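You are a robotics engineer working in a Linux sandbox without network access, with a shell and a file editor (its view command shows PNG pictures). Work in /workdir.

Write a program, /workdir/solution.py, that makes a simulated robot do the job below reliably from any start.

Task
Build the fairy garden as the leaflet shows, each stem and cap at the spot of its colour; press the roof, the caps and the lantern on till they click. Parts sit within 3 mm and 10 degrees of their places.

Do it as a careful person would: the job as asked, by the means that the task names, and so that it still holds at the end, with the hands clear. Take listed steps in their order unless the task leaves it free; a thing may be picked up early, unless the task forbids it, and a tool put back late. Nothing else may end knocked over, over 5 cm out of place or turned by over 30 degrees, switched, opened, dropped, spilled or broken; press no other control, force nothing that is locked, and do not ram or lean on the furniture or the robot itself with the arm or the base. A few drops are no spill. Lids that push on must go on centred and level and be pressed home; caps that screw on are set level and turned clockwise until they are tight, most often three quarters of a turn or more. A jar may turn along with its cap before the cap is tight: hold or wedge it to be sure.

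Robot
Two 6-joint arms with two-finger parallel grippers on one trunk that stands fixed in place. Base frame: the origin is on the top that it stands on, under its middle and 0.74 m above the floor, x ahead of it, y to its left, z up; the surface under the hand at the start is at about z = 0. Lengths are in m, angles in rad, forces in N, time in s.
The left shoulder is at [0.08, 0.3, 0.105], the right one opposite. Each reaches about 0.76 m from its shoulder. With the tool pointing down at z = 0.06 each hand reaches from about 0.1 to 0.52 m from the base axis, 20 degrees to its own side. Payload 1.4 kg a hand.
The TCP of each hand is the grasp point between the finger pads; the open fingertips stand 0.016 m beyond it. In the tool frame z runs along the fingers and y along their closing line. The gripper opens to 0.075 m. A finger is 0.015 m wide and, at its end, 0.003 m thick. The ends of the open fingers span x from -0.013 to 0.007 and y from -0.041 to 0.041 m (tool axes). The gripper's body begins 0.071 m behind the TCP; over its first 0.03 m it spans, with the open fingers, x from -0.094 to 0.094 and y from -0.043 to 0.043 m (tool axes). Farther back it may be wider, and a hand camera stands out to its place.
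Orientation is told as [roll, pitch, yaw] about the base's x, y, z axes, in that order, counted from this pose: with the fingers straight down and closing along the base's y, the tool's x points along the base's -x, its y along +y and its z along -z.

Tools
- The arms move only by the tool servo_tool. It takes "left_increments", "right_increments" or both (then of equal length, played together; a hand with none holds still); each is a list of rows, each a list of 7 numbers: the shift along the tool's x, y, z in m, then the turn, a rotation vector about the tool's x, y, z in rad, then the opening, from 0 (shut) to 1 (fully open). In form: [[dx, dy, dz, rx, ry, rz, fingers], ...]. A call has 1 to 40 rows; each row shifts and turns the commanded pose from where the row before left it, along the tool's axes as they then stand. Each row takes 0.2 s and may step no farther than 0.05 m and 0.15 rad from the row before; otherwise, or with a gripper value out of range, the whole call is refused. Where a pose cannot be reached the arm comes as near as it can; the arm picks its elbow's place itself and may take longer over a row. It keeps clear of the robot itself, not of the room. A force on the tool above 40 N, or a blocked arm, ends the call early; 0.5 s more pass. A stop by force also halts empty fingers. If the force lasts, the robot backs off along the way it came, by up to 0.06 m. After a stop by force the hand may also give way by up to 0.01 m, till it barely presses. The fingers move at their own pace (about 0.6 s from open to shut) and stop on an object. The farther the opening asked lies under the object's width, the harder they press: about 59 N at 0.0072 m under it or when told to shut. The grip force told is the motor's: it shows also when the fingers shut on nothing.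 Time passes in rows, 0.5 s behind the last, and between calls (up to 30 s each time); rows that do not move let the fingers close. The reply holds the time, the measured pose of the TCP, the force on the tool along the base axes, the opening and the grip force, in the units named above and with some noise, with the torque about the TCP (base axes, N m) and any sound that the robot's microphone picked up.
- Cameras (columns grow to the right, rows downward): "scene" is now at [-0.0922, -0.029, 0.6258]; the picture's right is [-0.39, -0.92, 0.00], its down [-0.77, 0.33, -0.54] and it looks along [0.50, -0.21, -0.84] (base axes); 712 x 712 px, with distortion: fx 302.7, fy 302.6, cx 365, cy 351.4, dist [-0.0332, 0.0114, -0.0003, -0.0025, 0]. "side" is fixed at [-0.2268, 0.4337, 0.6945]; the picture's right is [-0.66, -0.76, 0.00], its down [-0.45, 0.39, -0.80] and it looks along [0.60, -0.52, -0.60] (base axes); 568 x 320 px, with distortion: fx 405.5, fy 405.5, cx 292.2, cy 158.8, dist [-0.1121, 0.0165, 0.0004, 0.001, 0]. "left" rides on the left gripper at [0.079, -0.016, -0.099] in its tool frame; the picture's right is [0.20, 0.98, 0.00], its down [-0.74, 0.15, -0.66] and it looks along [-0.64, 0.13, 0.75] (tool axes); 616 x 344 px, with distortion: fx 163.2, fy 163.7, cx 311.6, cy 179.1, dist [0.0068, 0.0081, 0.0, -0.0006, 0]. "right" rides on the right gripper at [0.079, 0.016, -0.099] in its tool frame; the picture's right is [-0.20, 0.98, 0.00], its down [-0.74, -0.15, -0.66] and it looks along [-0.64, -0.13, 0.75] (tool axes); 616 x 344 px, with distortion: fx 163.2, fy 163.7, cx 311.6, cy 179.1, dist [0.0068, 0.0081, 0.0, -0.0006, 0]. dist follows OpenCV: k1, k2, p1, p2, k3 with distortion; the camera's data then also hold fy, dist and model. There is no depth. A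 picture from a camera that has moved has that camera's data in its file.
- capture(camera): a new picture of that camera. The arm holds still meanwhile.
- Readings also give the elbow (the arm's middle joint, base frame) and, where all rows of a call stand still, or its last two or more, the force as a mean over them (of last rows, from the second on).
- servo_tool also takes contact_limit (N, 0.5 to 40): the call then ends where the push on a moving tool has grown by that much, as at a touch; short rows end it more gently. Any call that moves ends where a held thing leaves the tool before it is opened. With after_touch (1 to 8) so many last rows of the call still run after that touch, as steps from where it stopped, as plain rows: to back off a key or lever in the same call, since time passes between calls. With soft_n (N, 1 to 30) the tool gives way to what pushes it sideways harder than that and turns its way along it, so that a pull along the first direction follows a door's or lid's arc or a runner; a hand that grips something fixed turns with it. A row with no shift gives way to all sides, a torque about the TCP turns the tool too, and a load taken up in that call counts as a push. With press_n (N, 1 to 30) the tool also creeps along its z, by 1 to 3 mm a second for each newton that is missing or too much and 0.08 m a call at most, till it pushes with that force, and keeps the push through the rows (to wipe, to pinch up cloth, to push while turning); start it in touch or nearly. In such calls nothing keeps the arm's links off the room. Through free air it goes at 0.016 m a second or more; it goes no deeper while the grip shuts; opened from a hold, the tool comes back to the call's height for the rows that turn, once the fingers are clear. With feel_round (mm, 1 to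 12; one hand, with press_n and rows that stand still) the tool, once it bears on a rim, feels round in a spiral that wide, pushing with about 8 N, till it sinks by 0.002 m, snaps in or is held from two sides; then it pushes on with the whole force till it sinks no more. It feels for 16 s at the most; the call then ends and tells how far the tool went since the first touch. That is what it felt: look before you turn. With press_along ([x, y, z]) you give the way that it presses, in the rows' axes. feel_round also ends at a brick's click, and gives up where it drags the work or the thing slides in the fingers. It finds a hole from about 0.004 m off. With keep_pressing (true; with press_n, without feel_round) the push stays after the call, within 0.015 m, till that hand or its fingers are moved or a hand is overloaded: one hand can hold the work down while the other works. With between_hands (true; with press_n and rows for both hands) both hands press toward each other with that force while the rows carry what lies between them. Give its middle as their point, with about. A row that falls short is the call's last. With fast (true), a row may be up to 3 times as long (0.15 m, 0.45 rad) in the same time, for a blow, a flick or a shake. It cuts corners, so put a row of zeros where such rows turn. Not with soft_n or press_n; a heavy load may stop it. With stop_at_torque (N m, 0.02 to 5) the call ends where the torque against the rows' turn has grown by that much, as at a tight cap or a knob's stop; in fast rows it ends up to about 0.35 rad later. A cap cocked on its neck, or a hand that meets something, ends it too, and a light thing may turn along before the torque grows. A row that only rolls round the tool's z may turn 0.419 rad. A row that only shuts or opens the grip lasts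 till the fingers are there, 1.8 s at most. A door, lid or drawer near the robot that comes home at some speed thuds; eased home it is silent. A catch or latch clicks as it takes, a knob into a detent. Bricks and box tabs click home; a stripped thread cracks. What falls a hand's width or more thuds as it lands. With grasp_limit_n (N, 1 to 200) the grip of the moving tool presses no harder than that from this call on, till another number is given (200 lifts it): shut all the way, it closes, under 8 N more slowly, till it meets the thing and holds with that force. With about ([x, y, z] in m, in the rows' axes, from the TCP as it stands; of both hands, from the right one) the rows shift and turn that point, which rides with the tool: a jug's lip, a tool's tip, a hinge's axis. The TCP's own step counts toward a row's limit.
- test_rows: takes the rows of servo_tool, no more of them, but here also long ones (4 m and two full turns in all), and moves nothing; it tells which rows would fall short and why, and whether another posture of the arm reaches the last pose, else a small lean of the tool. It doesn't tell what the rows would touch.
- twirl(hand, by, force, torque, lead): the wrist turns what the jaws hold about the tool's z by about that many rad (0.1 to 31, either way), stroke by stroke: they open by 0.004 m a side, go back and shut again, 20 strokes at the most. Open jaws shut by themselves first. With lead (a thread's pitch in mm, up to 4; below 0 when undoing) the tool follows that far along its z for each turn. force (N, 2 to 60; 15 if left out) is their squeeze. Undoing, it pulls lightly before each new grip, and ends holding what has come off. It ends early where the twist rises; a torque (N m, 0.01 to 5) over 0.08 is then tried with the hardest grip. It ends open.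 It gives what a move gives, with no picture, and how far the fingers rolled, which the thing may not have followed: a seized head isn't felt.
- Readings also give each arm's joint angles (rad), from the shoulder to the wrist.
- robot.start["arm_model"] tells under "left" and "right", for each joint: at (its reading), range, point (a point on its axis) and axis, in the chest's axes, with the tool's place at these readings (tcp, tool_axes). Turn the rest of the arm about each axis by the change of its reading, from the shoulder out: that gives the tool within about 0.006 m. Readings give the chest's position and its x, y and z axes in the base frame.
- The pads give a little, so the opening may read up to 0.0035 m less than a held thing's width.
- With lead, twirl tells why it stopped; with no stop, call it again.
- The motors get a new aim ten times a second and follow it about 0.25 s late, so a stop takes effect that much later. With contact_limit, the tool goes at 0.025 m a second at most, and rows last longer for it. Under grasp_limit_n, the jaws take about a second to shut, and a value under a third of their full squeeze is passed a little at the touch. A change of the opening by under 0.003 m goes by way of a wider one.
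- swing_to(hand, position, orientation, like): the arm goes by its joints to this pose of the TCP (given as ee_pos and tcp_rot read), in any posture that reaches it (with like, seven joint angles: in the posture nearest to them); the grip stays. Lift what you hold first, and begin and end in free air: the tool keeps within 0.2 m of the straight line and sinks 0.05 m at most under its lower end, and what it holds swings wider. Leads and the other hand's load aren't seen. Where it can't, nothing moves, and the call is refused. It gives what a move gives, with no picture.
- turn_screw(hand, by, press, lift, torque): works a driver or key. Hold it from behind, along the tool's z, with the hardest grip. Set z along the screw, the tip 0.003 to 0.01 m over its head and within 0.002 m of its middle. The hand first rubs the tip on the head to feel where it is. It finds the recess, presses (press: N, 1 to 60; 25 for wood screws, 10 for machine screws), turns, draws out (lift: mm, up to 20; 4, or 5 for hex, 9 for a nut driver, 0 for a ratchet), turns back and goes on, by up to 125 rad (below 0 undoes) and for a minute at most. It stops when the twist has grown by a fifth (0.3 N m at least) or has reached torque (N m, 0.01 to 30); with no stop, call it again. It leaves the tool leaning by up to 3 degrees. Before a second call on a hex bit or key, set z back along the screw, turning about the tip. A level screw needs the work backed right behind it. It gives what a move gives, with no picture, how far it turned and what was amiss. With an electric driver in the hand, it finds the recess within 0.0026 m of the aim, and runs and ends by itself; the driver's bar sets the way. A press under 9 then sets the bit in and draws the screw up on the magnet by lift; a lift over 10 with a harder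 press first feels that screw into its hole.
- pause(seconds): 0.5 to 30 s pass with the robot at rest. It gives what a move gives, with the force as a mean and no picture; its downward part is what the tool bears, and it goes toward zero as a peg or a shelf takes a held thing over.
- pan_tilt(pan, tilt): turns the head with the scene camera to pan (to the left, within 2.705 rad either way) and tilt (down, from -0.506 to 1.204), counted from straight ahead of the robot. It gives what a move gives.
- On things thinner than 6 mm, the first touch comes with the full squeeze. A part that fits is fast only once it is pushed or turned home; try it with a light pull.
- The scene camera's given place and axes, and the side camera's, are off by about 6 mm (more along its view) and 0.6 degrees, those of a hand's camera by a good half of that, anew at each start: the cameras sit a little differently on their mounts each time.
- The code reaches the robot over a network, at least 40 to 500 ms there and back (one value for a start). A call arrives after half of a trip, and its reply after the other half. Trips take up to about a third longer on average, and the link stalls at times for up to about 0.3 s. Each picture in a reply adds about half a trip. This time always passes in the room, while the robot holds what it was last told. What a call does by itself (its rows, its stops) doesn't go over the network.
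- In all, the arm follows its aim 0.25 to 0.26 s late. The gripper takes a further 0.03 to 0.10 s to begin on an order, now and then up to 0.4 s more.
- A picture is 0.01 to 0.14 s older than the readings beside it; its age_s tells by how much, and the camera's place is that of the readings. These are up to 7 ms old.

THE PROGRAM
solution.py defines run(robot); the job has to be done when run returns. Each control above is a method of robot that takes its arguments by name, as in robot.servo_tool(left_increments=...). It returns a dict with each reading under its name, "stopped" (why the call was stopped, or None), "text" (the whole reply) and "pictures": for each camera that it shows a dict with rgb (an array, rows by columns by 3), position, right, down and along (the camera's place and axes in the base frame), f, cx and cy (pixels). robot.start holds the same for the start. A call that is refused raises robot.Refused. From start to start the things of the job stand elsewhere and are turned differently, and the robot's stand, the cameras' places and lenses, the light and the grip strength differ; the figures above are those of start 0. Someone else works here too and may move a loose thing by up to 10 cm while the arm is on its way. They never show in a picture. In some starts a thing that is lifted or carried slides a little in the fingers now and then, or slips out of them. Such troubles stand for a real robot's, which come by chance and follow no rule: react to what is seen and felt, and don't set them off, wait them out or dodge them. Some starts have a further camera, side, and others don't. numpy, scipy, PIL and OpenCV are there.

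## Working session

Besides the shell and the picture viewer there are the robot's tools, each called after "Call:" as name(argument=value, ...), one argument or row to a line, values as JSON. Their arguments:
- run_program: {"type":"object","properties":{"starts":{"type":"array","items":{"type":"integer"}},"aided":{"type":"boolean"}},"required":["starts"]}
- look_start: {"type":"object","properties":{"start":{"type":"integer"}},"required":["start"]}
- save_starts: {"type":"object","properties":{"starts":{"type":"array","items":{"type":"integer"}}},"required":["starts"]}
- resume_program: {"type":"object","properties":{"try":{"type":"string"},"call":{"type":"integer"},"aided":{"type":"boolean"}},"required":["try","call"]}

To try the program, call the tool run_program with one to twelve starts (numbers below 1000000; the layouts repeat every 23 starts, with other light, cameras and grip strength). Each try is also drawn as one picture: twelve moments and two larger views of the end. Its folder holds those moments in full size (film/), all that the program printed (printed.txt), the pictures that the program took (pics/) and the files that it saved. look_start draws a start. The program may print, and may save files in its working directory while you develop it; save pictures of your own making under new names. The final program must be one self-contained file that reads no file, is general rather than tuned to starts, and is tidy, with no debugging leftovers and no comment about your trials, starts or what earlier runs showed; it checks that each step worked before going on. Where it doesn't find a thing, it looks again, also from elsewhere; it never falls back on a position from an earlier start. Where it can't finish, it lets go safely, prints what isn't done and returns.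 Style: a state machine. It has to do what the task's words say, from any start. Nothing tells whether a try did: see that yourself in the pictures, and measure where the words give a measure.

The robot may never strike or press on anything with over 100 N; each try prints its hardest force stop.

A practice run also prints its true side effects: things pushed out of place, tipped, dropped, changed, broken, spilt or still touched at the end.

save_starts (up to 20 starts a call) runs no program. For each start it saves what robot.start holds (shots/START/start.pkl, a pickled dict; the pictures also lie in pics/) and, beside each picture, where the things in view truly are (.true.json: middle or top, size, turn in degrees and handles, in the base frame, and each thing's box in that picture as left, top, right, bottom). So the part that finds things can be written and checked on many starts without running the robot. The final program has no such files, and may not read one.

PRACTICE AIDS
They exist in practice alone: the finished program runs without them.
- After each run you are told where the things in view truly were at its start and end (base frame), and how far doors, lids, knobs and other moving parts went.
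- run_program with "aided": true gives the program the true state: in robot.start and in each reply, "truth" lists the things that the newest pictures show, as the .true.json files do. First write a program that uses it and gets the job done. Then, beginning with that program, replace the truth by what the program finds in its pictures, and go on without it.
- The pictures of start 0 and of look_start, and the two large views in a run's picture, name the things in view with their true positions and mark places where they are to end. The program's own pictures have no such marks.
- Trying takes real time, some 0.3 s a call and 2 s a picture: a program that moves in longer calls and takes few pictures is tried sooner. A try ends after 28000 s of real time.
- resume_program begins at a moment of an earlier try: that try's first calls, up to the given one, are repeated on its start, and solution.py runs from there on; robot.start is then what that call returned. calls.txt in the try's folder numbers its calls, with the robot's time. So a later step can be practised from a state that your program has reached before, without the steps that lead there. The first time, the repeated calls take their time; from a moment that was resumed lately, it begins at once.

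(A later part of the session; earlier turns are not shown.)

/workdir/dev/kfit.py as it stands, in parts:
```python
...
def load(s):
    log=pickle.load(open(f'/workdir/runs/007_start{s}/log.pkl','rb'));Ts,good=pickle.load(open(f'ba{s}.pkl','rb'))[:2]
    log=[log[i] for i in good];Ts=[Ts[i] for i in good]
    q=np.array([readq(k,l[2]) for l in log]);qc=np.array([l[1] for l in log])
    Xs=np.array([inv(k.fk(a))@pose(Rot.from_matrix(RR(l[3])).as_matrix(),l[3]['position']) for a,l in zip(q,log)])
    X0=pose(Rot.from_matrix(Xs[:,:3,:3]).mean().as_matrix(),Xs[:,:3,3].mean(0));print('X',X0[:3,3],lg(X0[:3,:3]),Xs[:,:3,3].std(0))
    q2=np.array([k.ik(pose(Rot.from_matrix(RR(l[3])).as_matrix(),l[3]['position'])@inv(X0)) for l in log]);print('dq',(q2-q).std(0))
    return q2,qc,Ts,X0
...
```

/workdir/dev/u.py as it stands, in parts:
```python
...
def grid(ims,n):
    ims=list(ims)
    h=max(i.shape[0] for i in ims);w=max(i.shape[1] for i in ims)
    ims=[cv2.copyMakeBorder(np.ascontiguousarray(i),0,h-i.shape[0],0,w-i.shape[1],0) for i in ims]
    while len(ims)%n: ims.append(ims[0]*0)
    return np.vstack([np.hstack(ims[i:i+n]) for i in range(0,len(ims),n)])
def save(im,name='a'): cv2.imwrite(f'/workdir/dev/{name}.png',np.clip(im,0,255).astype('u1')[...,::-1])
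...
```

```bash
cd /workdir && cat dev/u.py dev/show.py
```

```text
import pickle,cv2,numpy as np,json,glob
from scipy.spatial.transform import Rotation as Rot
np.set_printoptions(precision=4,suppress=True,linewidth=170)
def start(s): return pickle.load(open(f'/workdir/shots/{s}/start.pkl','rb'))
def truth(s):
    seen={}
    for f in glob.glob(f'/workdir/shots/{s}/pics/*.true.json'):
        for t in json.load(open(f))['things']: seen[(t['name'],tuple(t['centre']))]=t
    return list(seen.values())
def K(p): return np.array([[p['f'],0,p['cx']],[0,p['fy'],p['cy']],[0,0,1]])
def RR(p): return np.array([p['right'],p['down'],p['along']]).T
def ray(p,uv):
    x=cv2.undistortPoints(np.array([[uv]],float),K(p),np.array(p['dist']))[0,0]
    d=RR(p)@np.r_[x,1]; return d/np.linalg.norm(d)
def tri(obs):
    A=np.zeros((3,3));b=np.zeros(3)
    for p,uv in obs:
        d=ray(p,uv);M=np.eye(3)-np.outer(d,d);A+=M;b+=M@p['position']
    return np.linalg.solve(A,b)
def onz(p,uv,z):
    d=ray(p,uv); return p['position']+d*(z-p['position'][2])/d[2]
def grid(ims,n):
    ims=list(ims)
    h=max(i.shape[0] for i in ims);w=max(i.shape[1] for i in ims)
    ims=[cv2.copyMakeBorder(np.ascontiguousarray(i),0,h-i.shape[0],0,w-i.shape[1],0) for i in ims]
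    while len(ims)%n: ims.append(ims[0]*0)
    return np.vstack([np.hstack(ims[i:i+n]) for i in range(0,len(ims),n)])
def save(im,name='a'): cv2.imwrite(f'/workdir/dev/{name}.png',np.clip(im,0,255).astype('u1')[...,::-1])
def last(n=1): return sorted(glob.glob('/workdir/runs/*'),key=lambda s:int(s.split('/')[-1].split('_')[0]))[-n]
import pickle,time
def run(robot):
    log=[];R=Arm(robot,'right');L=Arm(robot,'left')
    tr={}
    def note(r):
        for t in r.get('truth',[]): tr.setdefault((t['name'],tuple(t['size']),tuple(t['centre']) if 'fence' in t['name'] else 0),t)
    note(robot.start)
    t=[t for t in tr.values() if t['name']=='garden base'][0];B=flat(*t['centre'][:2],np.radians(t['yaw']));st={'B':B}
    cap=robot.capture
    class Rb:
        def __getattr__(s,n): return getattr(robot,n)
        def capture(s,camera):
            r=cap(camera=camera);st['pic']=r['pictures'][camera]
            if st.get('note',1): note(r)
            return r
    R.robot=L.robot=Rb();S={R:[],L:[]};Bs={R:B,L:B}
    def look(a,tag,cal=False):
        v=a.picture()
        if cal:
            B1,sc=search_board(v,Bs[a],.03,np.radians([-4,-2,0,2,4]))
            T,C,n,m=fit_edges(v,inverse(v.pose)@B1,BOARD_EDGES,np.diag(np.r_[[.01]*3,[.05]*3]**2),(8,4,2,2),v.free)
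            S[a].append((a.q,a.lag,inverse(T),0));a.chain.calibrate(S[a],B);B2=a.chain.camera(a.q,a.lag)@T;Bs[a]=flat(*B2[:2,3],yaw_of(B2))
            a.hand=inverse(a.chain.mount@step(a.chain.errors[21:]))
        log.append(dict(tag=tag,side=a.side,pic=st['pic'],q=a.q,lag=a.lag,qR=R.q,lagR=R.lag,opening=R.opening,ownopening=a.opening,B=Bs[a],cam=a.chain.camera(a.q,a.lag),tool=R.tool()))
    def go(a,T):
        q=a.solve(T)
        if q is None or a.chain.margin(q)<.02: print('unreachable',a.side,T[:3,3],q);return False
        s=a.follow(a.sweep(q))
        if s: print('stop',s)
        return True
    for x,y,z,r,p,w in[(0,.02,.15,0,0,0),(.1,.03,.12,.2,-.3,.7),(.08,.0,.11,-.2,.1,-.7),(-.08,.04,.13,.25,-.4,-.5),(-.1,0,.11,-.2,.15,.9),(0,.07,.1,-.25,-.3,.2),(0,-.03,.09,0,0,0)]:
        go(R,tool_pose(apply(B,[x,y,z]),r,p,w));look(R,'cal',True)
    go(R,tool_pose([.38,-.55,.13],0,0,-.6));look(R,'survey')
    go(R,tool_pose([.45,-.55,.12],0,-.2,-.9));look(R,'survey')
    go(R,tool_pose([.02,-.55,.10],0,0.2,-1.9))
    for o in(.075,.06,.045,.03,.015,.005,0):
        R.set_grip(o);look(R,'fingers')
    st['note']=0
    pickle.dump((log,tr),open('log.pkl','wb'))
    todo=[t for t in tr.values() if t['name']!='garden base']
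    fs=sorted([t for t in todo if 'fence' in t['name']],key=lambda t:t['centre'][0]);todo=[t for t in todo if t not in fs[:2]]
    z=unit(np.array([.3,-1,0]));x=np.cross(z,UP);Lt=pose(np.c_[x,np.cross(z,x),z],[.30,-.10,.19])
    L.grip=0;away=shift(.06,.3,.06)@flat(0,0,1.0)@shift(-.06,-.3)@Lt;go(L,tool_pose([.35,.29,.27],0,-.9,0));go(L,away)
    P=apply(Lt,[.062,-.014,-.03]);print(P)
    for t in todo:
        n=t['name'];h=t['foot_top_z'][1];c=apply(Bs[R]@inverse(B),t['centre']);w=t['size'][0];yaw=np.radians(t['yaw']+90)
        az=np.arctan2(c[1]+.3,c[0]-.06);pitch=-.35 if norm(c[:2]-[.06,-.3])>.43 else 0
        gz=max(h-.006,.02)
        if 'fence' in n or 'door' in n: gz=h+.001
        elif 'bridge' in n: gz=.024;yaw-=np.pi/2;w=.02
        else: yaw=az*.8
        if 'roof' in n: gz=.058;w=.02
        if 'tea' in n: gz=.021
        if 'stem' in n or 'lamp' in n: gz=h-.008
        G=tool_pose([c[0],c[1],gz],0,pitch,yaw);R.grip=min(.075,w+.018)
        up=tool_pose([c[0],c[1],.125],0,pitch,yaw)
        if not go(R,up): continue
        look(R,'above '+n);R.follow(R.line(shift(0,0,.03)@G));R.settle(shift(0,0,.03)@G,.002);look(R,'near '+n)
        R.follow(R.line(G,.008));ok=R.settle(G,.001);look(R,'at '+n);R.set_grip(0,grasp_limit_n=25);look(R,'held '+n)
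        print(n,ok,between(G,R.tool()).round(4),R.opening)
        held=inverse(R.tool())@shift(*c)
        R.follow(R.line(up));go(R,tool_pose([.25,-.3,.15],0,-.3,0))
        go(L,Lt)
        for dz,pp,w2 in((0,-.35,1.4),(.012,-1.05,1.4)):
            T=tool_pose([0,0,0],0,pp+pitch*.8*(pp<-1),w2);T=shift(*(P+[0,0,dz]-apply(T@held,[0,0,0])+(z*.04 if 'roof' in n else z*.012 if 'storey' in n else 0)))@T
            if go(R,T): look(L,'show '+n)
        go(R,tool_pose([.25,-.3,.15],0,-.3,0))
        go(L,away)
        go(R,tool_pose([.33,-.3,gz+.04],0,pitch,0));look(R,'over '+n);go(R,tool_pose([.33,-.3,.14],0,pitch,0))
        go(R,up);R.follow(R.line(shift(0,0,.012)@G));R.settle(shift(0,0,.012)@G,.001);R.follow(R.line(G,.004));R.set_grip(min(.075,w+.018));R.follow(R.line(up))
        pickle.dump((log,tr),open('log.pkl','wb'))
```

View /workdir/start0/pics/000_scene.png

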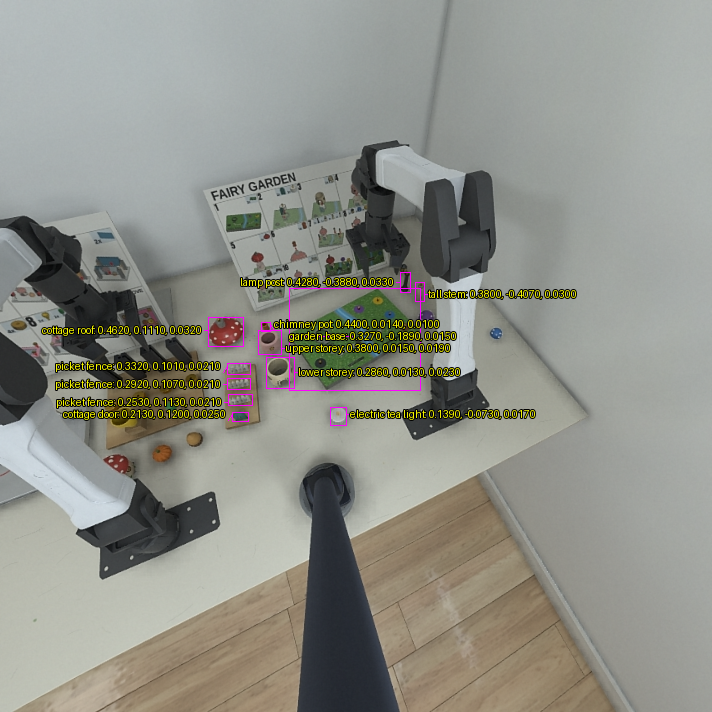

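View /workdir/dev/a.png

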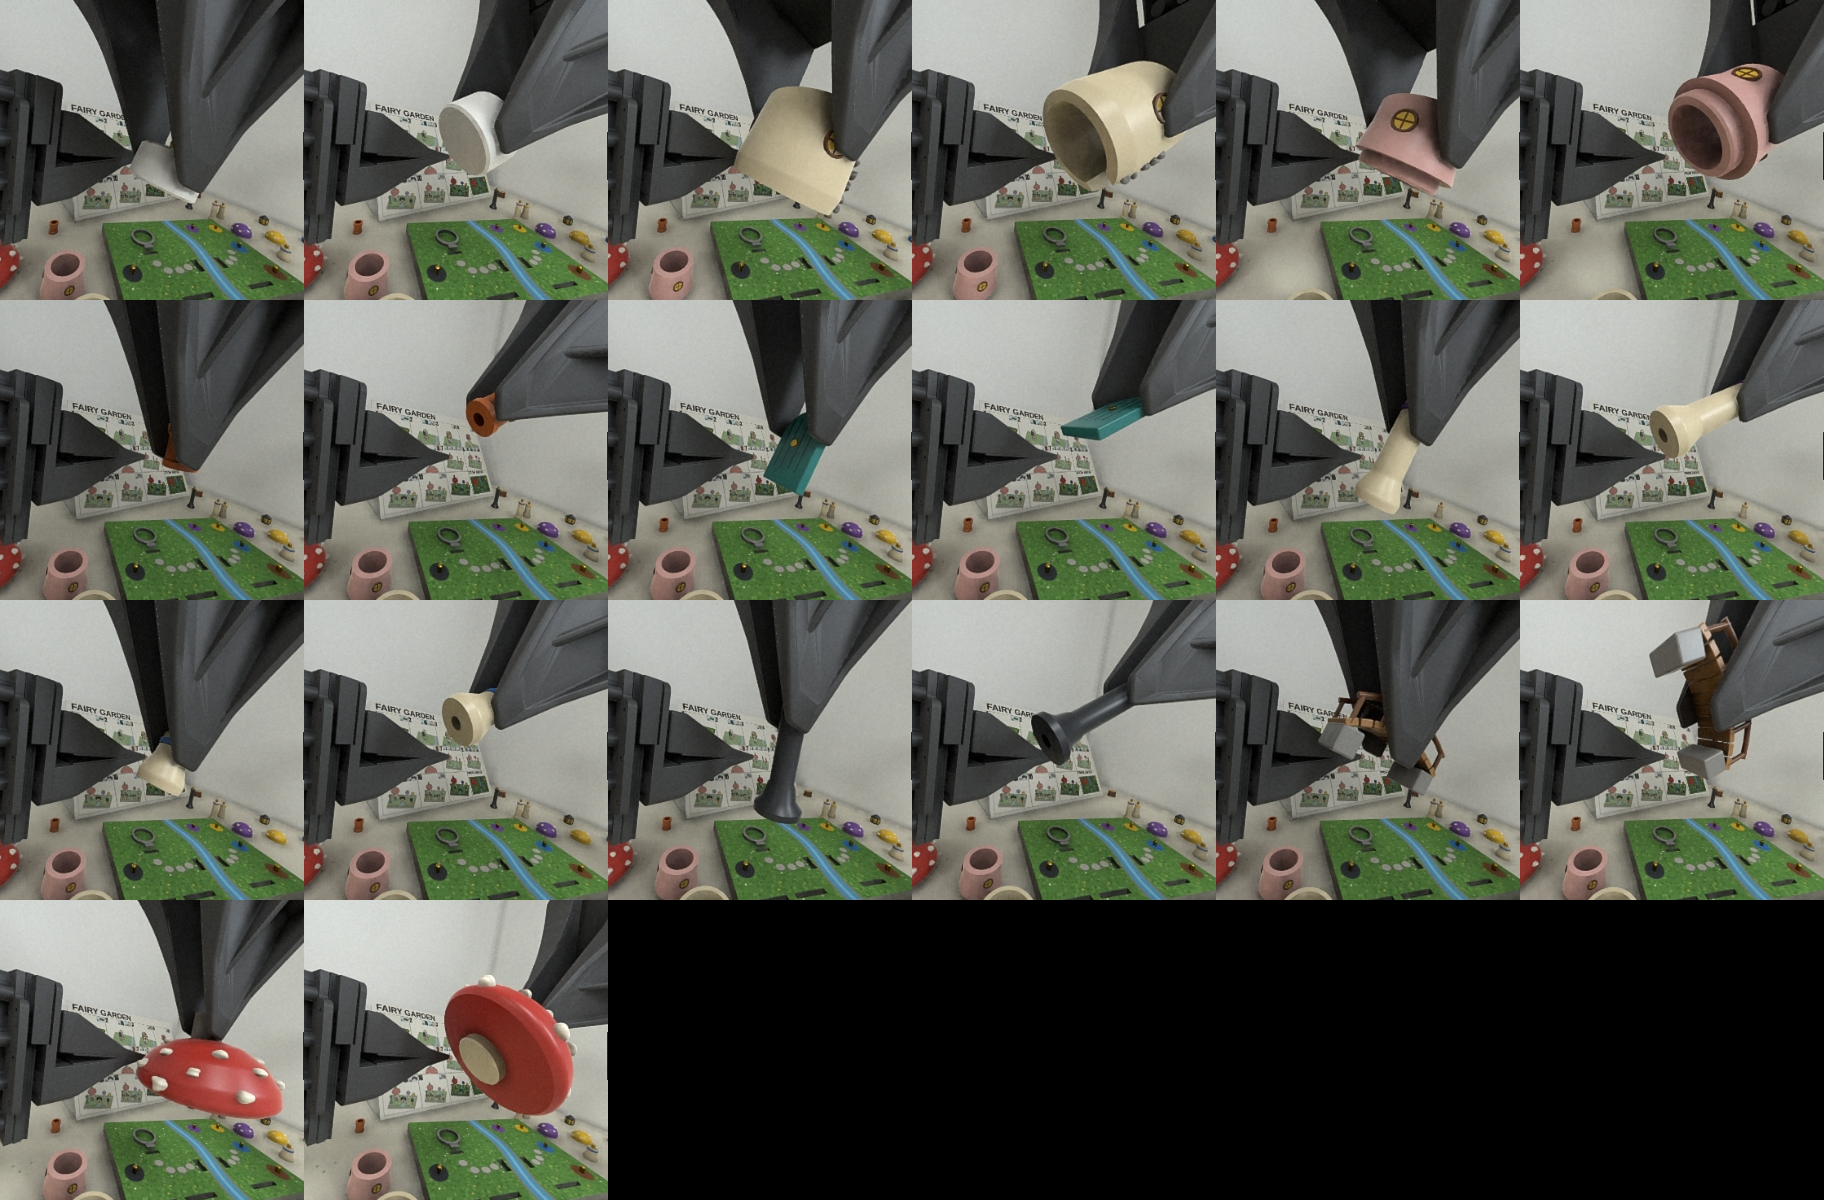

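```bash
cd /workdir && cat shots/0/pics/*scene*.true.json | head -c 5000; echo; ls runs/009_start19 runs/009_start19/film; cat runs/009_start19/printed.txt; cat dev/tab.txt | head -60
```

```text
{"time_s": 0.0, "things": [{"name": "garden base", "centre": [0.327, -0.189, 0.015], "size": [0.28, 0.18, 0.03], "yaw": -78.0, "tilt": 0, "foot_top_z": [0.0, 0.03], "box": [289, 288, 420, 390]}, {"name": "electric tea light", "centre": [0.139, -0.073, 0.017], "size": [0.034, 0.034, 0.033], "yaw": -102.0, "tilt": 0, "foot_top_z": [0.0, 0.033], "box": [330, 407, 346, 425]}, {"name": "lower storey", "centre": [0.286, 0.013, 0.023], "size": [0.055, 0.055, 0.046], "yaw": -90.0, "tilt": 0, "foot_top_z": [0.0, 0.046], "box": [266, 357, 294, 388]}, {"name": "upper storey", "centre": [0.38, 0.015, 0.019], "size": [0.051, 0.052, 0.037], "yaw": -90.0, "tilt": 0, "foot_top_z": [0.0, 0.037], "box": [258, 330, 281, 354]}, {"name": "chimney pot", "centre": [0.44, 0.014, 0.01], "size": [0.017, 0.017, 0.02], "yaw": -62.0, "tilt": 0, "foot_top_z": [0.0, 0.02], "box": [261, 322, 270, 331]}, {"name": "cottage door", "centre": [0.213, 0.12, 0.025], "size": [0.024, 0.005, 0.039], "yaw": -99.0, "tilt": 0, "foot_top_z": [0.005, 0.044], "box": [232, 412, 248, 421]}, {"name": "picket fence", "centre": [0.253, 0.113, 0.021], "size": [0.044, 0.005, 0.031], "yaw": -99.0, "tilt": 0, "foot_top_z": [0.005, 0.036], "box": [228, 394, 252, 405]}, {"name": "picket fence", "centre": [0.292, 0.107, 0.021], "size": [0.044, 0.005, 0.031], "yaw": -99.0, "tilt": 0, "foot_top_z": [0.005, 0.036], "box": [227, 378, 250, 389]}, {"name": "picket fence", "centre": [0.332, 0.101, 0.021], "size": [0.044, 0.005, 0.031], "yaw": -99.0, "tilt": 0, "foot_top_z": [0.005, 0.036], "box": [227, 363, 250, 374]}, {"name": "tall stem", "centre":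 [0.38, -0.407, 0.03], "size": [0.022, 0.022, 0.059], "yaw": -107.0, "tilt": 0, "foot_top_z": [0.0, 0.059], "box": [415, 282, 424, 301]}, {"name": "medium stem", "centre": [0.406, -0.474, 0.023], "size": [0.022, 0.022, 0.045], "yaw": -66.0, "tilt": 0, "foot_top_z": [0.0, 0.045]}, {"name": "short stem", "centre": [0.419, -0.525, 0.016], "size": [0.022, 0.022, 0.031], "yaw": -106.0, "tilt": 0, "foot_top_z": [0.0, 0.031]}, {"name": "lamp post", "centre": [0.428, -0.388, 0.033], "size": [0.023, 0.023, 0.065], "yaw": -85.0, "tilt": 0, "foot_top_z": [0.0, 0.065], "box": [400, 272, 410, 292]}, {"name": "tree stump", "centre": [0.489, -0.52, 0.01], "size": [0.03, 0.029, 0.02], "yaw": -89.0, "tilt": 0, "foot_top_z": [0.0, 0.02]}, {"name": "little bridge", "centre": [0.151, -0.373, 0.016], "size": [0.056, 0.02, 0.031], "yaw": -98.0, "tilt": 0, "foot_top_z": [0.0, 0.031]}, {"name": "cottage roof", "centre": [0.462, 0.111, 0.032], "size": [0.086, 0.082, 0.064], "yaw": -76.0, "tilt": 0, "foot_top_z": [0.0, 0.064], "box": [208, 317, 243, 346]}]}
runs/009_start19:
calls.txt
film
film.png
log.pkl
pics
printed.txt
solution.py

runs/009_start19/film:
00_0s.png
01_28s.png
02_72s.png
03_99s.png
04_127s.png
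05_161s.png
06_228s.png
07_282s.png
08_350s.png
09_436s.png
10_608s.png
11_702s.png
unreachable right [ 0.38 -0.55  0.13] [-0.66003992  0.82236645  0.63564889  1.64918431  1.54097006 -0.06858419]
stop stopped in row 6 (right hand): the arm was blocked; the commanded pose is now the measured one
[ 0.23199433 -0.08908078  0.204     ]
electric tea light True [-0.     -0.0008  0.0001  0.0015  0.0017  0.0025] 0.0333
lower storey True [ 0.0004  0.0002 -0.0006 -0.0003  0.0065 -0.0024] 0.053
upper storey True [ 0.0009 -0.0001  0.0002 -0.0027 -0.0005  0.0021] 0.0486
chimney pot False [ 0.0011 -0.0004  0.001  -0.0022  0.0073 -0.0004] 0.0187
cottage door True [-0.0007  0.0001  0.0003  0.0045  0.0113 -0.0003] 0.0252
unreachable right [0.33908466 0.00336402 0.125     ] [0.75666049 0.76228655 0.76027424 1.58271317 1.52806431 0.66080123]
tall stem True [ 0.0002  0.0002  0.0004 -0.0001  0.003  -0.004 ] 0.0156
unreachable right [ 0.38062372 -0.5312681   0.125     ] [-0.61561946  0.72808982  0.82270304  1.55651125  1.54059791 -0.12425808]
short stem True [-0.0005  0.0003 -0.0003  0.0008  0.0011 -0.004 ] 0.0223
lamp post True [ 0.0001  0.0014  0.0007 -0.0015  0.0034 -0.0046] 0.0241
unreachable right [ 0.50549441 -0.61301962  0.125     ] None
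little bridge True [-0.0001 -0.0006  0.0005 -0.0021  0.0084  0.0007] 0.0218
cottage roof True [ 0.0008  0.0002  0.0004 -0.0023  0.0038  0.0024] 0.0224
0 [0.3982, 0.2926, 0.1132] [0.3978, -0.2938, 0.1219] [-0.405, 0.997] [-0.0001, -0.0, 0.105] {'scene': ((712, 712), 302.7, 'radial'), 'right': ((344, 616), 163.2, 'radial'), 'left': ((344, 616), 163.2, 'radial'), 'side': ((320, 568), 405.5, 'radial')}
1 [0.3994, 0.2935, 0.1128] [0.1571, -0.5377, 0.1219] [-0.506, 0.848] [-0.0001, -0.0002, 0.105] {'scene': ((712, 712), 290.4, 'radial'), 'right': ((344, 616), 163.2, 'radial'), 'left': ((344, 616), 163.2, 'radial'), 'side': ((320, 568), 401.3, 'radial')}
2 [0.3975, 0.2934, 0.1182] [0.159, -0.5386, 0.1252] [-0.541, 0.942] [-0.0, -0.0001, 0.105] {'scene': ((712, 712), 323.6, 'radial'), 'right': ((344, 616), 163.2, 'radial'), 'left': ((344, 616), 163.2, 'radial'), 'side': ((320, 568), 405.5, 'radial')}
3 [0.3946, 0.2938, 0.1142] [0.399, -0.2945, 0.1214] [-0.264, 1.143] [0.0, 0.0, 0.1049] {'scene': ((712, 712), 286.3, 'radial'), 'right': ((344, 616), 163.2, 'radial'), 'left': ((344, 616), 163.2, 'radial'), 'side': ((320, 568), 340.7, 'radial')}
4 [0.3975, 0.293, 0.1127] [0.158, -0.5383, 0.1219] [-0.496, 1.011] [0.0, -0.0001, 0.1048] {'scene': ((712, 712), 293.7, 'radial'), 'right': ((344, 616), 163.2, 'radial'), 'left': ((344, 616), 163.2, 'radial'), 'side': ((320, 568), 405.5, 'radial')}
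5 [0.3977, 0.2937, 0.1073] [0.3983, -0.2935, 0.1215] [-0.403, 0.967] [-0.0, -0.0001, 0.1051] {'scene': ((712, 712), 340.2, 'radial'), 'right': ((344, 616), 163.2, 'radial'), 'left': ((344, 616), 163.2, 'radial'), 'side': ((320, 568), 398.5, 'radial')}
6 [0.3982, 0.2933, 0.1123] [0.3992, -0.2936, 0.1214] [-0.197, 1.107] [0.0, 0.0, 0.1052] {'scene': ((712, 712), 344.7, 'radial'), 'right': ((344, 616), 163.2, 'radial'), 'left': ((344, 616), 163.2, 'radial'), 'side': ((320, 568), 405.5, 'radial')}
7 [0.398, 0.2932, 0.1133] [0.1861, -0.6289, 0.1166] [-0.457, 1.061] [0.0, 0.0001, 0.105] {'scene': ((712, 712), 375.7, 'radial'), 'right': ((344, 616), 163.2, 'radial'), 'left': ((344, 616), 163.2, 'radial'), 'side': ((320, 568), 398.5, 'radial')}
8 [0.3979, 0.2933, 0.1125] [0.1573, -0.5376, 0.1221] [-0.408, 1.096] [-0.0, 0.0001, 0.1053] {'scene': ((712, 712), 344.8, 'radial'), 'right': ((344, 616), 163.2, 'radial'), 'left': ((344, 616), 163.2, 'radial'), 'side': ((320, 568), 383.0, 'radial')}
9 [0.398, 0.2933, 0.1129] [0.3989, -0.2935, 0.1218] [-0.56, 0.84] [0.0, 0.0, 0.1049] {'scene': ((712, 712), 312.9, 'radial'), 'right': ((344, 616), 163.2, 'radial'), 'left': ((344, 616), 163.2, 'radial'), 'side': ((320, 568), 405.5, 'radial')}
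10 [0.3975, 0.2938, 0.1155] [0.1574, -0.5382, 0.1226] [-0.483, 0.887] [0.0001, -0.0001, 0.1048] {'scene': ((712, 712), 344.2, 'radial'), 'right': ((344, 616), 163.2, 'radial'), 'left': ((344, 616), 163.2, 'radial'), 'side': ((320, 568), 405.5, 'radial')}
11 [0.3976, 0.2935, 0.1047] [0.1858, -0.6265, 0.1174] [-0.504, 0.937] [0.0001, -0.0001, 0.1049] {'scene': ((712, 712), 357.2, 'radial'), 'right': ((344, 616), 163.2, 'radial'), 'left': ((344, 616), 163.2, 'radial'), 'side': ((320, 568), 384.3, 'radial')}
12 [0.3973, 0.2934, 0.1122] [0.1575, -0.5378, 0.1219] [-0.469, 1.07] [-0.0001, 0.0, 0.1049] {'scene': ((712, 712), 335.7, 'radial'), 'right': ((344, 616), 163.2, 'radial'), 'left': ((344, 616), 163.2, 'radial'), 'side': ((320, 568), 399.4, 'radial')}
13 [0.3976, 0.2931, 0.1131] [0.399, -0.293, 0.1213] [-0.569, 0.963] [-0.0001, -0.0001, 0.1049] {'scene': ((712, 712), 384.8, 'radial'), 'right': ((344, 616), 163.2, 'radial'), 'left': ((344, 616), 163.2, 'radial'), 'side': ((320, 568), 405.5, 'radial')}
14 [0.398, 0.2942, 0.1141] [0.3978, -0.2937, 0.1225] [-0.41, 0.993] [0.0001, 0.0001, 0.105] {'scene': ((712, 712), 377.6, 'radial'), 'right': ((344, 616), 163.2, 'radial'), 'left': ((344, 616), 163.2, 'radial'), 'side': ((320, 568), 405.5, 'radial')}
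15 [0.3981, 0.2935, 0.113] [0.1577, -0.5383, 0.1218] [-0.555, 1.054] [-0.0, 0.0, 0.105] {'scene': ((712, 712), 302.9, 'radial'), 'right': ((344, 616), 163.2, 'radial'), 'left': ((344, 616), 163.2, 'radial'), 'side': ((320, 568), 405.5, 'radial')}
16 [0.3979, 0.2936, 0.1137] [0.1571, -0.538, 0.1222] [-0.375, 1.056] [-0.0, 0.0002, 0.1051] {'scene': ((712, 712), 278.0, 'radial'), 'right': ((344, 616), 163.2, 'radial'), 'left': ((344, 616), 163.2, 'radial'), 'side': ((320, 568), 381.2, 'radial')}
17 [0.3974, 0.293, 0.113] [0.3989, -0.294, 0.1216] [-0.71, 0.808] [0.0001, -0.0, 0.1048] {'scene': ((712, 712), 286.6, 'radial'), 'right': ((344, 616), 163.2, 'radial'), 'left': ((344, 616), 163.2, 'radial'), 'side': ((320, 568), 405.5, 'radial')}
18 [0.3984, 0.2929, 0.1127] [0.3985, -0.2942, 0.1209] [-0.532, 0.887] [0.0001, 0.0, 0.1049] {'scene': ((712, 712), 332.6, 'radial'), 'right': ((344, 616), 163.2, 'radial'), 'left': ((344, 616), 163.2, 'radial'), 'side': ((320, 568), 405.5, 'radial')}
19 [0.398, 0.294, 0.1129] [0.158, -0.5376, 0.1216] [-0.447, 0.972] [-0.0002, -0.0, 0.105] {'scene': ((712, 712), 371.6, 'radial'), 'right': ((344, 616), 163.2, 'radial'), 'left': ((344, 616), 163.2, 'radial'), 'side': ((320, 568), 405.5, 'radial')}
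20 [0.3974, 0.2942, 0.1117] [0.1575, -0.5389, 0.1216] [-0.508, 1.026] [-0.0, 0.0, 0.1049] {'scene': ((712, 712), 350.4, 'radial'), 'right': ((344, 616), 163.2, 'radial'), 'left': ((344, 616), 163.2, 'radial'), 'side': ((320, 568), 405.5, 'radial')}
21 [0.3973, 0.294, 0.1137] [0.3972, -0.293, 0.1214] [-0.325, 0.904] [-0.0, -0.0, 0.1051] {'scene': ((712, 712), 389.0, 'radial'), 'right': ((344, 616), 163.2, 'radial'), 'left': ((344, 616), 163.2, 'radial'), 'side': ((320, 568), 405.5, 'radial')}
22 [0.3995, 0.2944, 0.1132] [0.1568, -0.5378, 0.1218] [-0.466, 0.986] [0.0001, -0.0, 0.105] {'scene': ((712, 712), 306.3, 'radial'), 'right': ((344, 616), 163.2, 'radial'), 'left': ((344, 616), 163.2, 'radial'), 'side': ((320, 568), 405.5, 'radial')}
garden base
    (0, (0.327, -0.189, 0.015), -78.0, [0.28, 0.18, 0.03], {})
    (1, (0.259, -0.284, 0.015), -91.0, [0.28, 0.18, 0.03], {})
    (2, (0.293, -0.344, 0.015), -86.0, [0.28, 0.18, 0.03], {})
    (3, (0.307, -0.083, 0.015), -83.0, [0.28, 0.18, 0.03], {})
    (4, (0.347, -0.288, 0.015), -91.0, [0.28, 0.18, 0.03], {})
    (5, (0.346, -0.195, 0.015), -79.0, [0.28, 0.18, 0.03], {})
    (6, (0.288, -0.086, 0.015), -89.0, [0.28, 0.18, 0.03], {})
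    (7, (0.259, -0.336, 0.015), -93.0, [0.28, 0.18, 0.03], {})
    (8, (0.296, -0.247, 0.015), -84.0, [0.28, 0.18, 0.03], {})
    (9, (0.335, -0.39, 0.015), -90.0, [0.28, 0.18, 0.03], {})
    (10, (0.267, -0.284, 0.015), -93.0, [0.28, 0.18, 0.03], {})
    (11, (0.273, -0.338, 0.015), -94.0, [0.28, 0.18, 0.03], {})
    (12, (0.293, -0.29, 0.015), -99.0, [0.28, 0.18, 0.03], {})
    (13, (0.319, -0.384, 0.015), -82.0, [0.28, 0.18, 0.03], {})
    (14, (0.342, -0.19, 0.015), -77.0, [0.28, 0.18, 0.03], {})
    (15, (0.293, -0.286, 0.015), -91.0, [0.28, 0.18, 0.03], {})
    (16, (0.342, -0.291, 0.015), -98.0, [0.28, 0.18, 0.03], {})
    (17, (0.305, -0.383, 0.015), -96.0, [0.28, 0.18, 0.03], {})
    (18, (0.331, -0.382, 0.015), -85.0, [0.28, 0.18, 0.03], {})
    (19, (0.331, -0.288, 0.015), -106.0, [0.28, 0.18, 0.03], {})
    (20, (0.325, -0.294, 0.015), -92.0, [0.28, 0.18, 0.03], {})
    (21, (0.339, -0.179, 0.015), -83.0, [0.28, 0.18, 0.03], {})
    (22, (0.271, -0.294, 0.015), -96.0, [0.28, 0.18, 0.03], {})
electric tea light
    (0, (0.139, -0.073, 0.017), -102.0, [0.034, 0.034, 0.033], {})
    (1, (0.182, -0.09, 0.017), -99.0, [0.034, 0.034, 0.033], {})
    (2, (0.208, -0.131, 0.017), -113.0, [0.034, 0.034, 0.033], {})
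    (3, (0.138, -0.017, 0.017), -118.0, [0.034, 0.034, 0.033], {})
    (4, (0.101, -0.147, 0.017), -118.0, [0.034, 0.034, 0.033], {})
    (5, (0.181, -0.082, 0.017), -85.0, [0.034, 0.034, 0.033], {})
    (6, (0.215, 0.094, 0.017), -98.0, [0.034, 0.034, 0.033], {})
    (7, (0.152, -0.149, 0.017), -61.0, [0.034, 0.034, 0.033], {})
    (8, (0.08, -0.105, 0.017), -69.0, [0.034, 0.034, 0.033], {})
    (9, (0.141, -0.323, 0.017), -67.0, [0.034, 0.034, 0.033], {})
    (10, (0.102, -0.129, 0.017), -114.0, [0.034, 0.034, 0.033], {})
    (11, (0.189, -0.141, 0.017), -112.0, [0.034, 0.034, 0.033], {})
```

```bash
cd /workdir/dev && cat > v1.py <<'E'
from u import *
log,tr=pickle.load(open('../runs/009_start19/log.pkl','rb'))
ims=[]
for e in log:
    if e['tag'].split()[0] in('near','held','over'):
        im=e['pic']['rgb'][::-1,::-1]
        ims.append(cv2.resize(im[100:320,200:400],None,fx=1.5,fy=1.5,interpolation=cv2.INTER_CUBIC))
save(grid(ims,6))
print([ (i,e['tag']) for i,e in enumerate(log)])
E
python3 v1.py; python3 -c "
import cv2
for i in range(4): print(cv2.imread(f'/workdir/dev/m{i}.png').shape)"
```

```text
[(0, 'cal'), (1, 'cal'), (2, 'cal'), (3, 'cal'), (4, 'cal'), (5, 'cal'), (6, 'cal'), (7, 'survey'), (8, 'survey'), (9, 'fingers'), (10, 'fingers'), (11, 'fingers'), (12, 'fingers'), (13, 'fingers'), (14, 'fingers'), (15, 'fingers'), (16, 'above electric tea light'), (17, 'near electric tea light'), (18, 'at electric tea light'), (19, 'held electric tea light'), (20, 'show electric tea light'), (21, 'show electric tea light'), (22, 'over electric tea light'), (23, 'above lower storey'), (24, 'near lower storey'), (25, 'at lower storey'), (26, 'held lower storey'), (27, 'show lower storey'), (28, 'show lower storey'), (29, 'over lower storey'), (30, 'above upper storey'),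 (31, 'near upper storey'), (32, 'at upper storey'), (33, 'held upper storey'), (34, 'show upper storey'), (35, 'show upper storey'), (36, 'over upper storey'), (37, 'above chimney pot'), (38, 'near chimney pot'), (39, 'at chimney pot'), (40, 'held chimney pot'), (41, 'show chimney pot'), (42, 'show chimney pot'), (43, 'over chimney pot'), (44, 'above cottage door'), (45, 'near cottage door'), (46, 'at cottage door'), (47, 'held cottage door'), (48, 'show cottage door'), (49, 'show cottage door'), (50, 'over cottage door'), (51, 'above tall stem'), (52, 'near tall stem'), (53, 'at tall stem'), (54, 'held tall stem'), (55, 'show tall stem'), (56, 'show tall stem'), (57, 'over tall stem'), (58, 'above short stem'), (59, 'near short stem'), (60, 'at short stem'), (61, 'held short stem'), (62, 'show short stem'), (63, 'show short stem'), (64, 'over short stem'), (65, 'above lamp post'), (66, 'near lamp post'), (67, 'at lamp post'), (68, 'held lamp post'), (69, 'show lamp post'), (70, 'show lamp post'), (71, 'over lamp post'), (72, 'above little bridge'), (73, 'near little bridge'), (74, 'at little bridge'), (75, 'held little bridge'), (76, 'show little bridge'), (77, 'show little bridge'), (78, 'over little bridge'), (79, 'above cottage roof'), (80, 'near cottage roof'), (81, 'at cottage roof'), (82, 'held cottage roof'), (83, 'show cottage roof'), (84, 'show cottage roof'), (85, 'over cottage roof')]
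(1503, 1858, 3)
(1503, 1858, 3)
(1503, 1858, 3)
(1503, 1858, 3)
```

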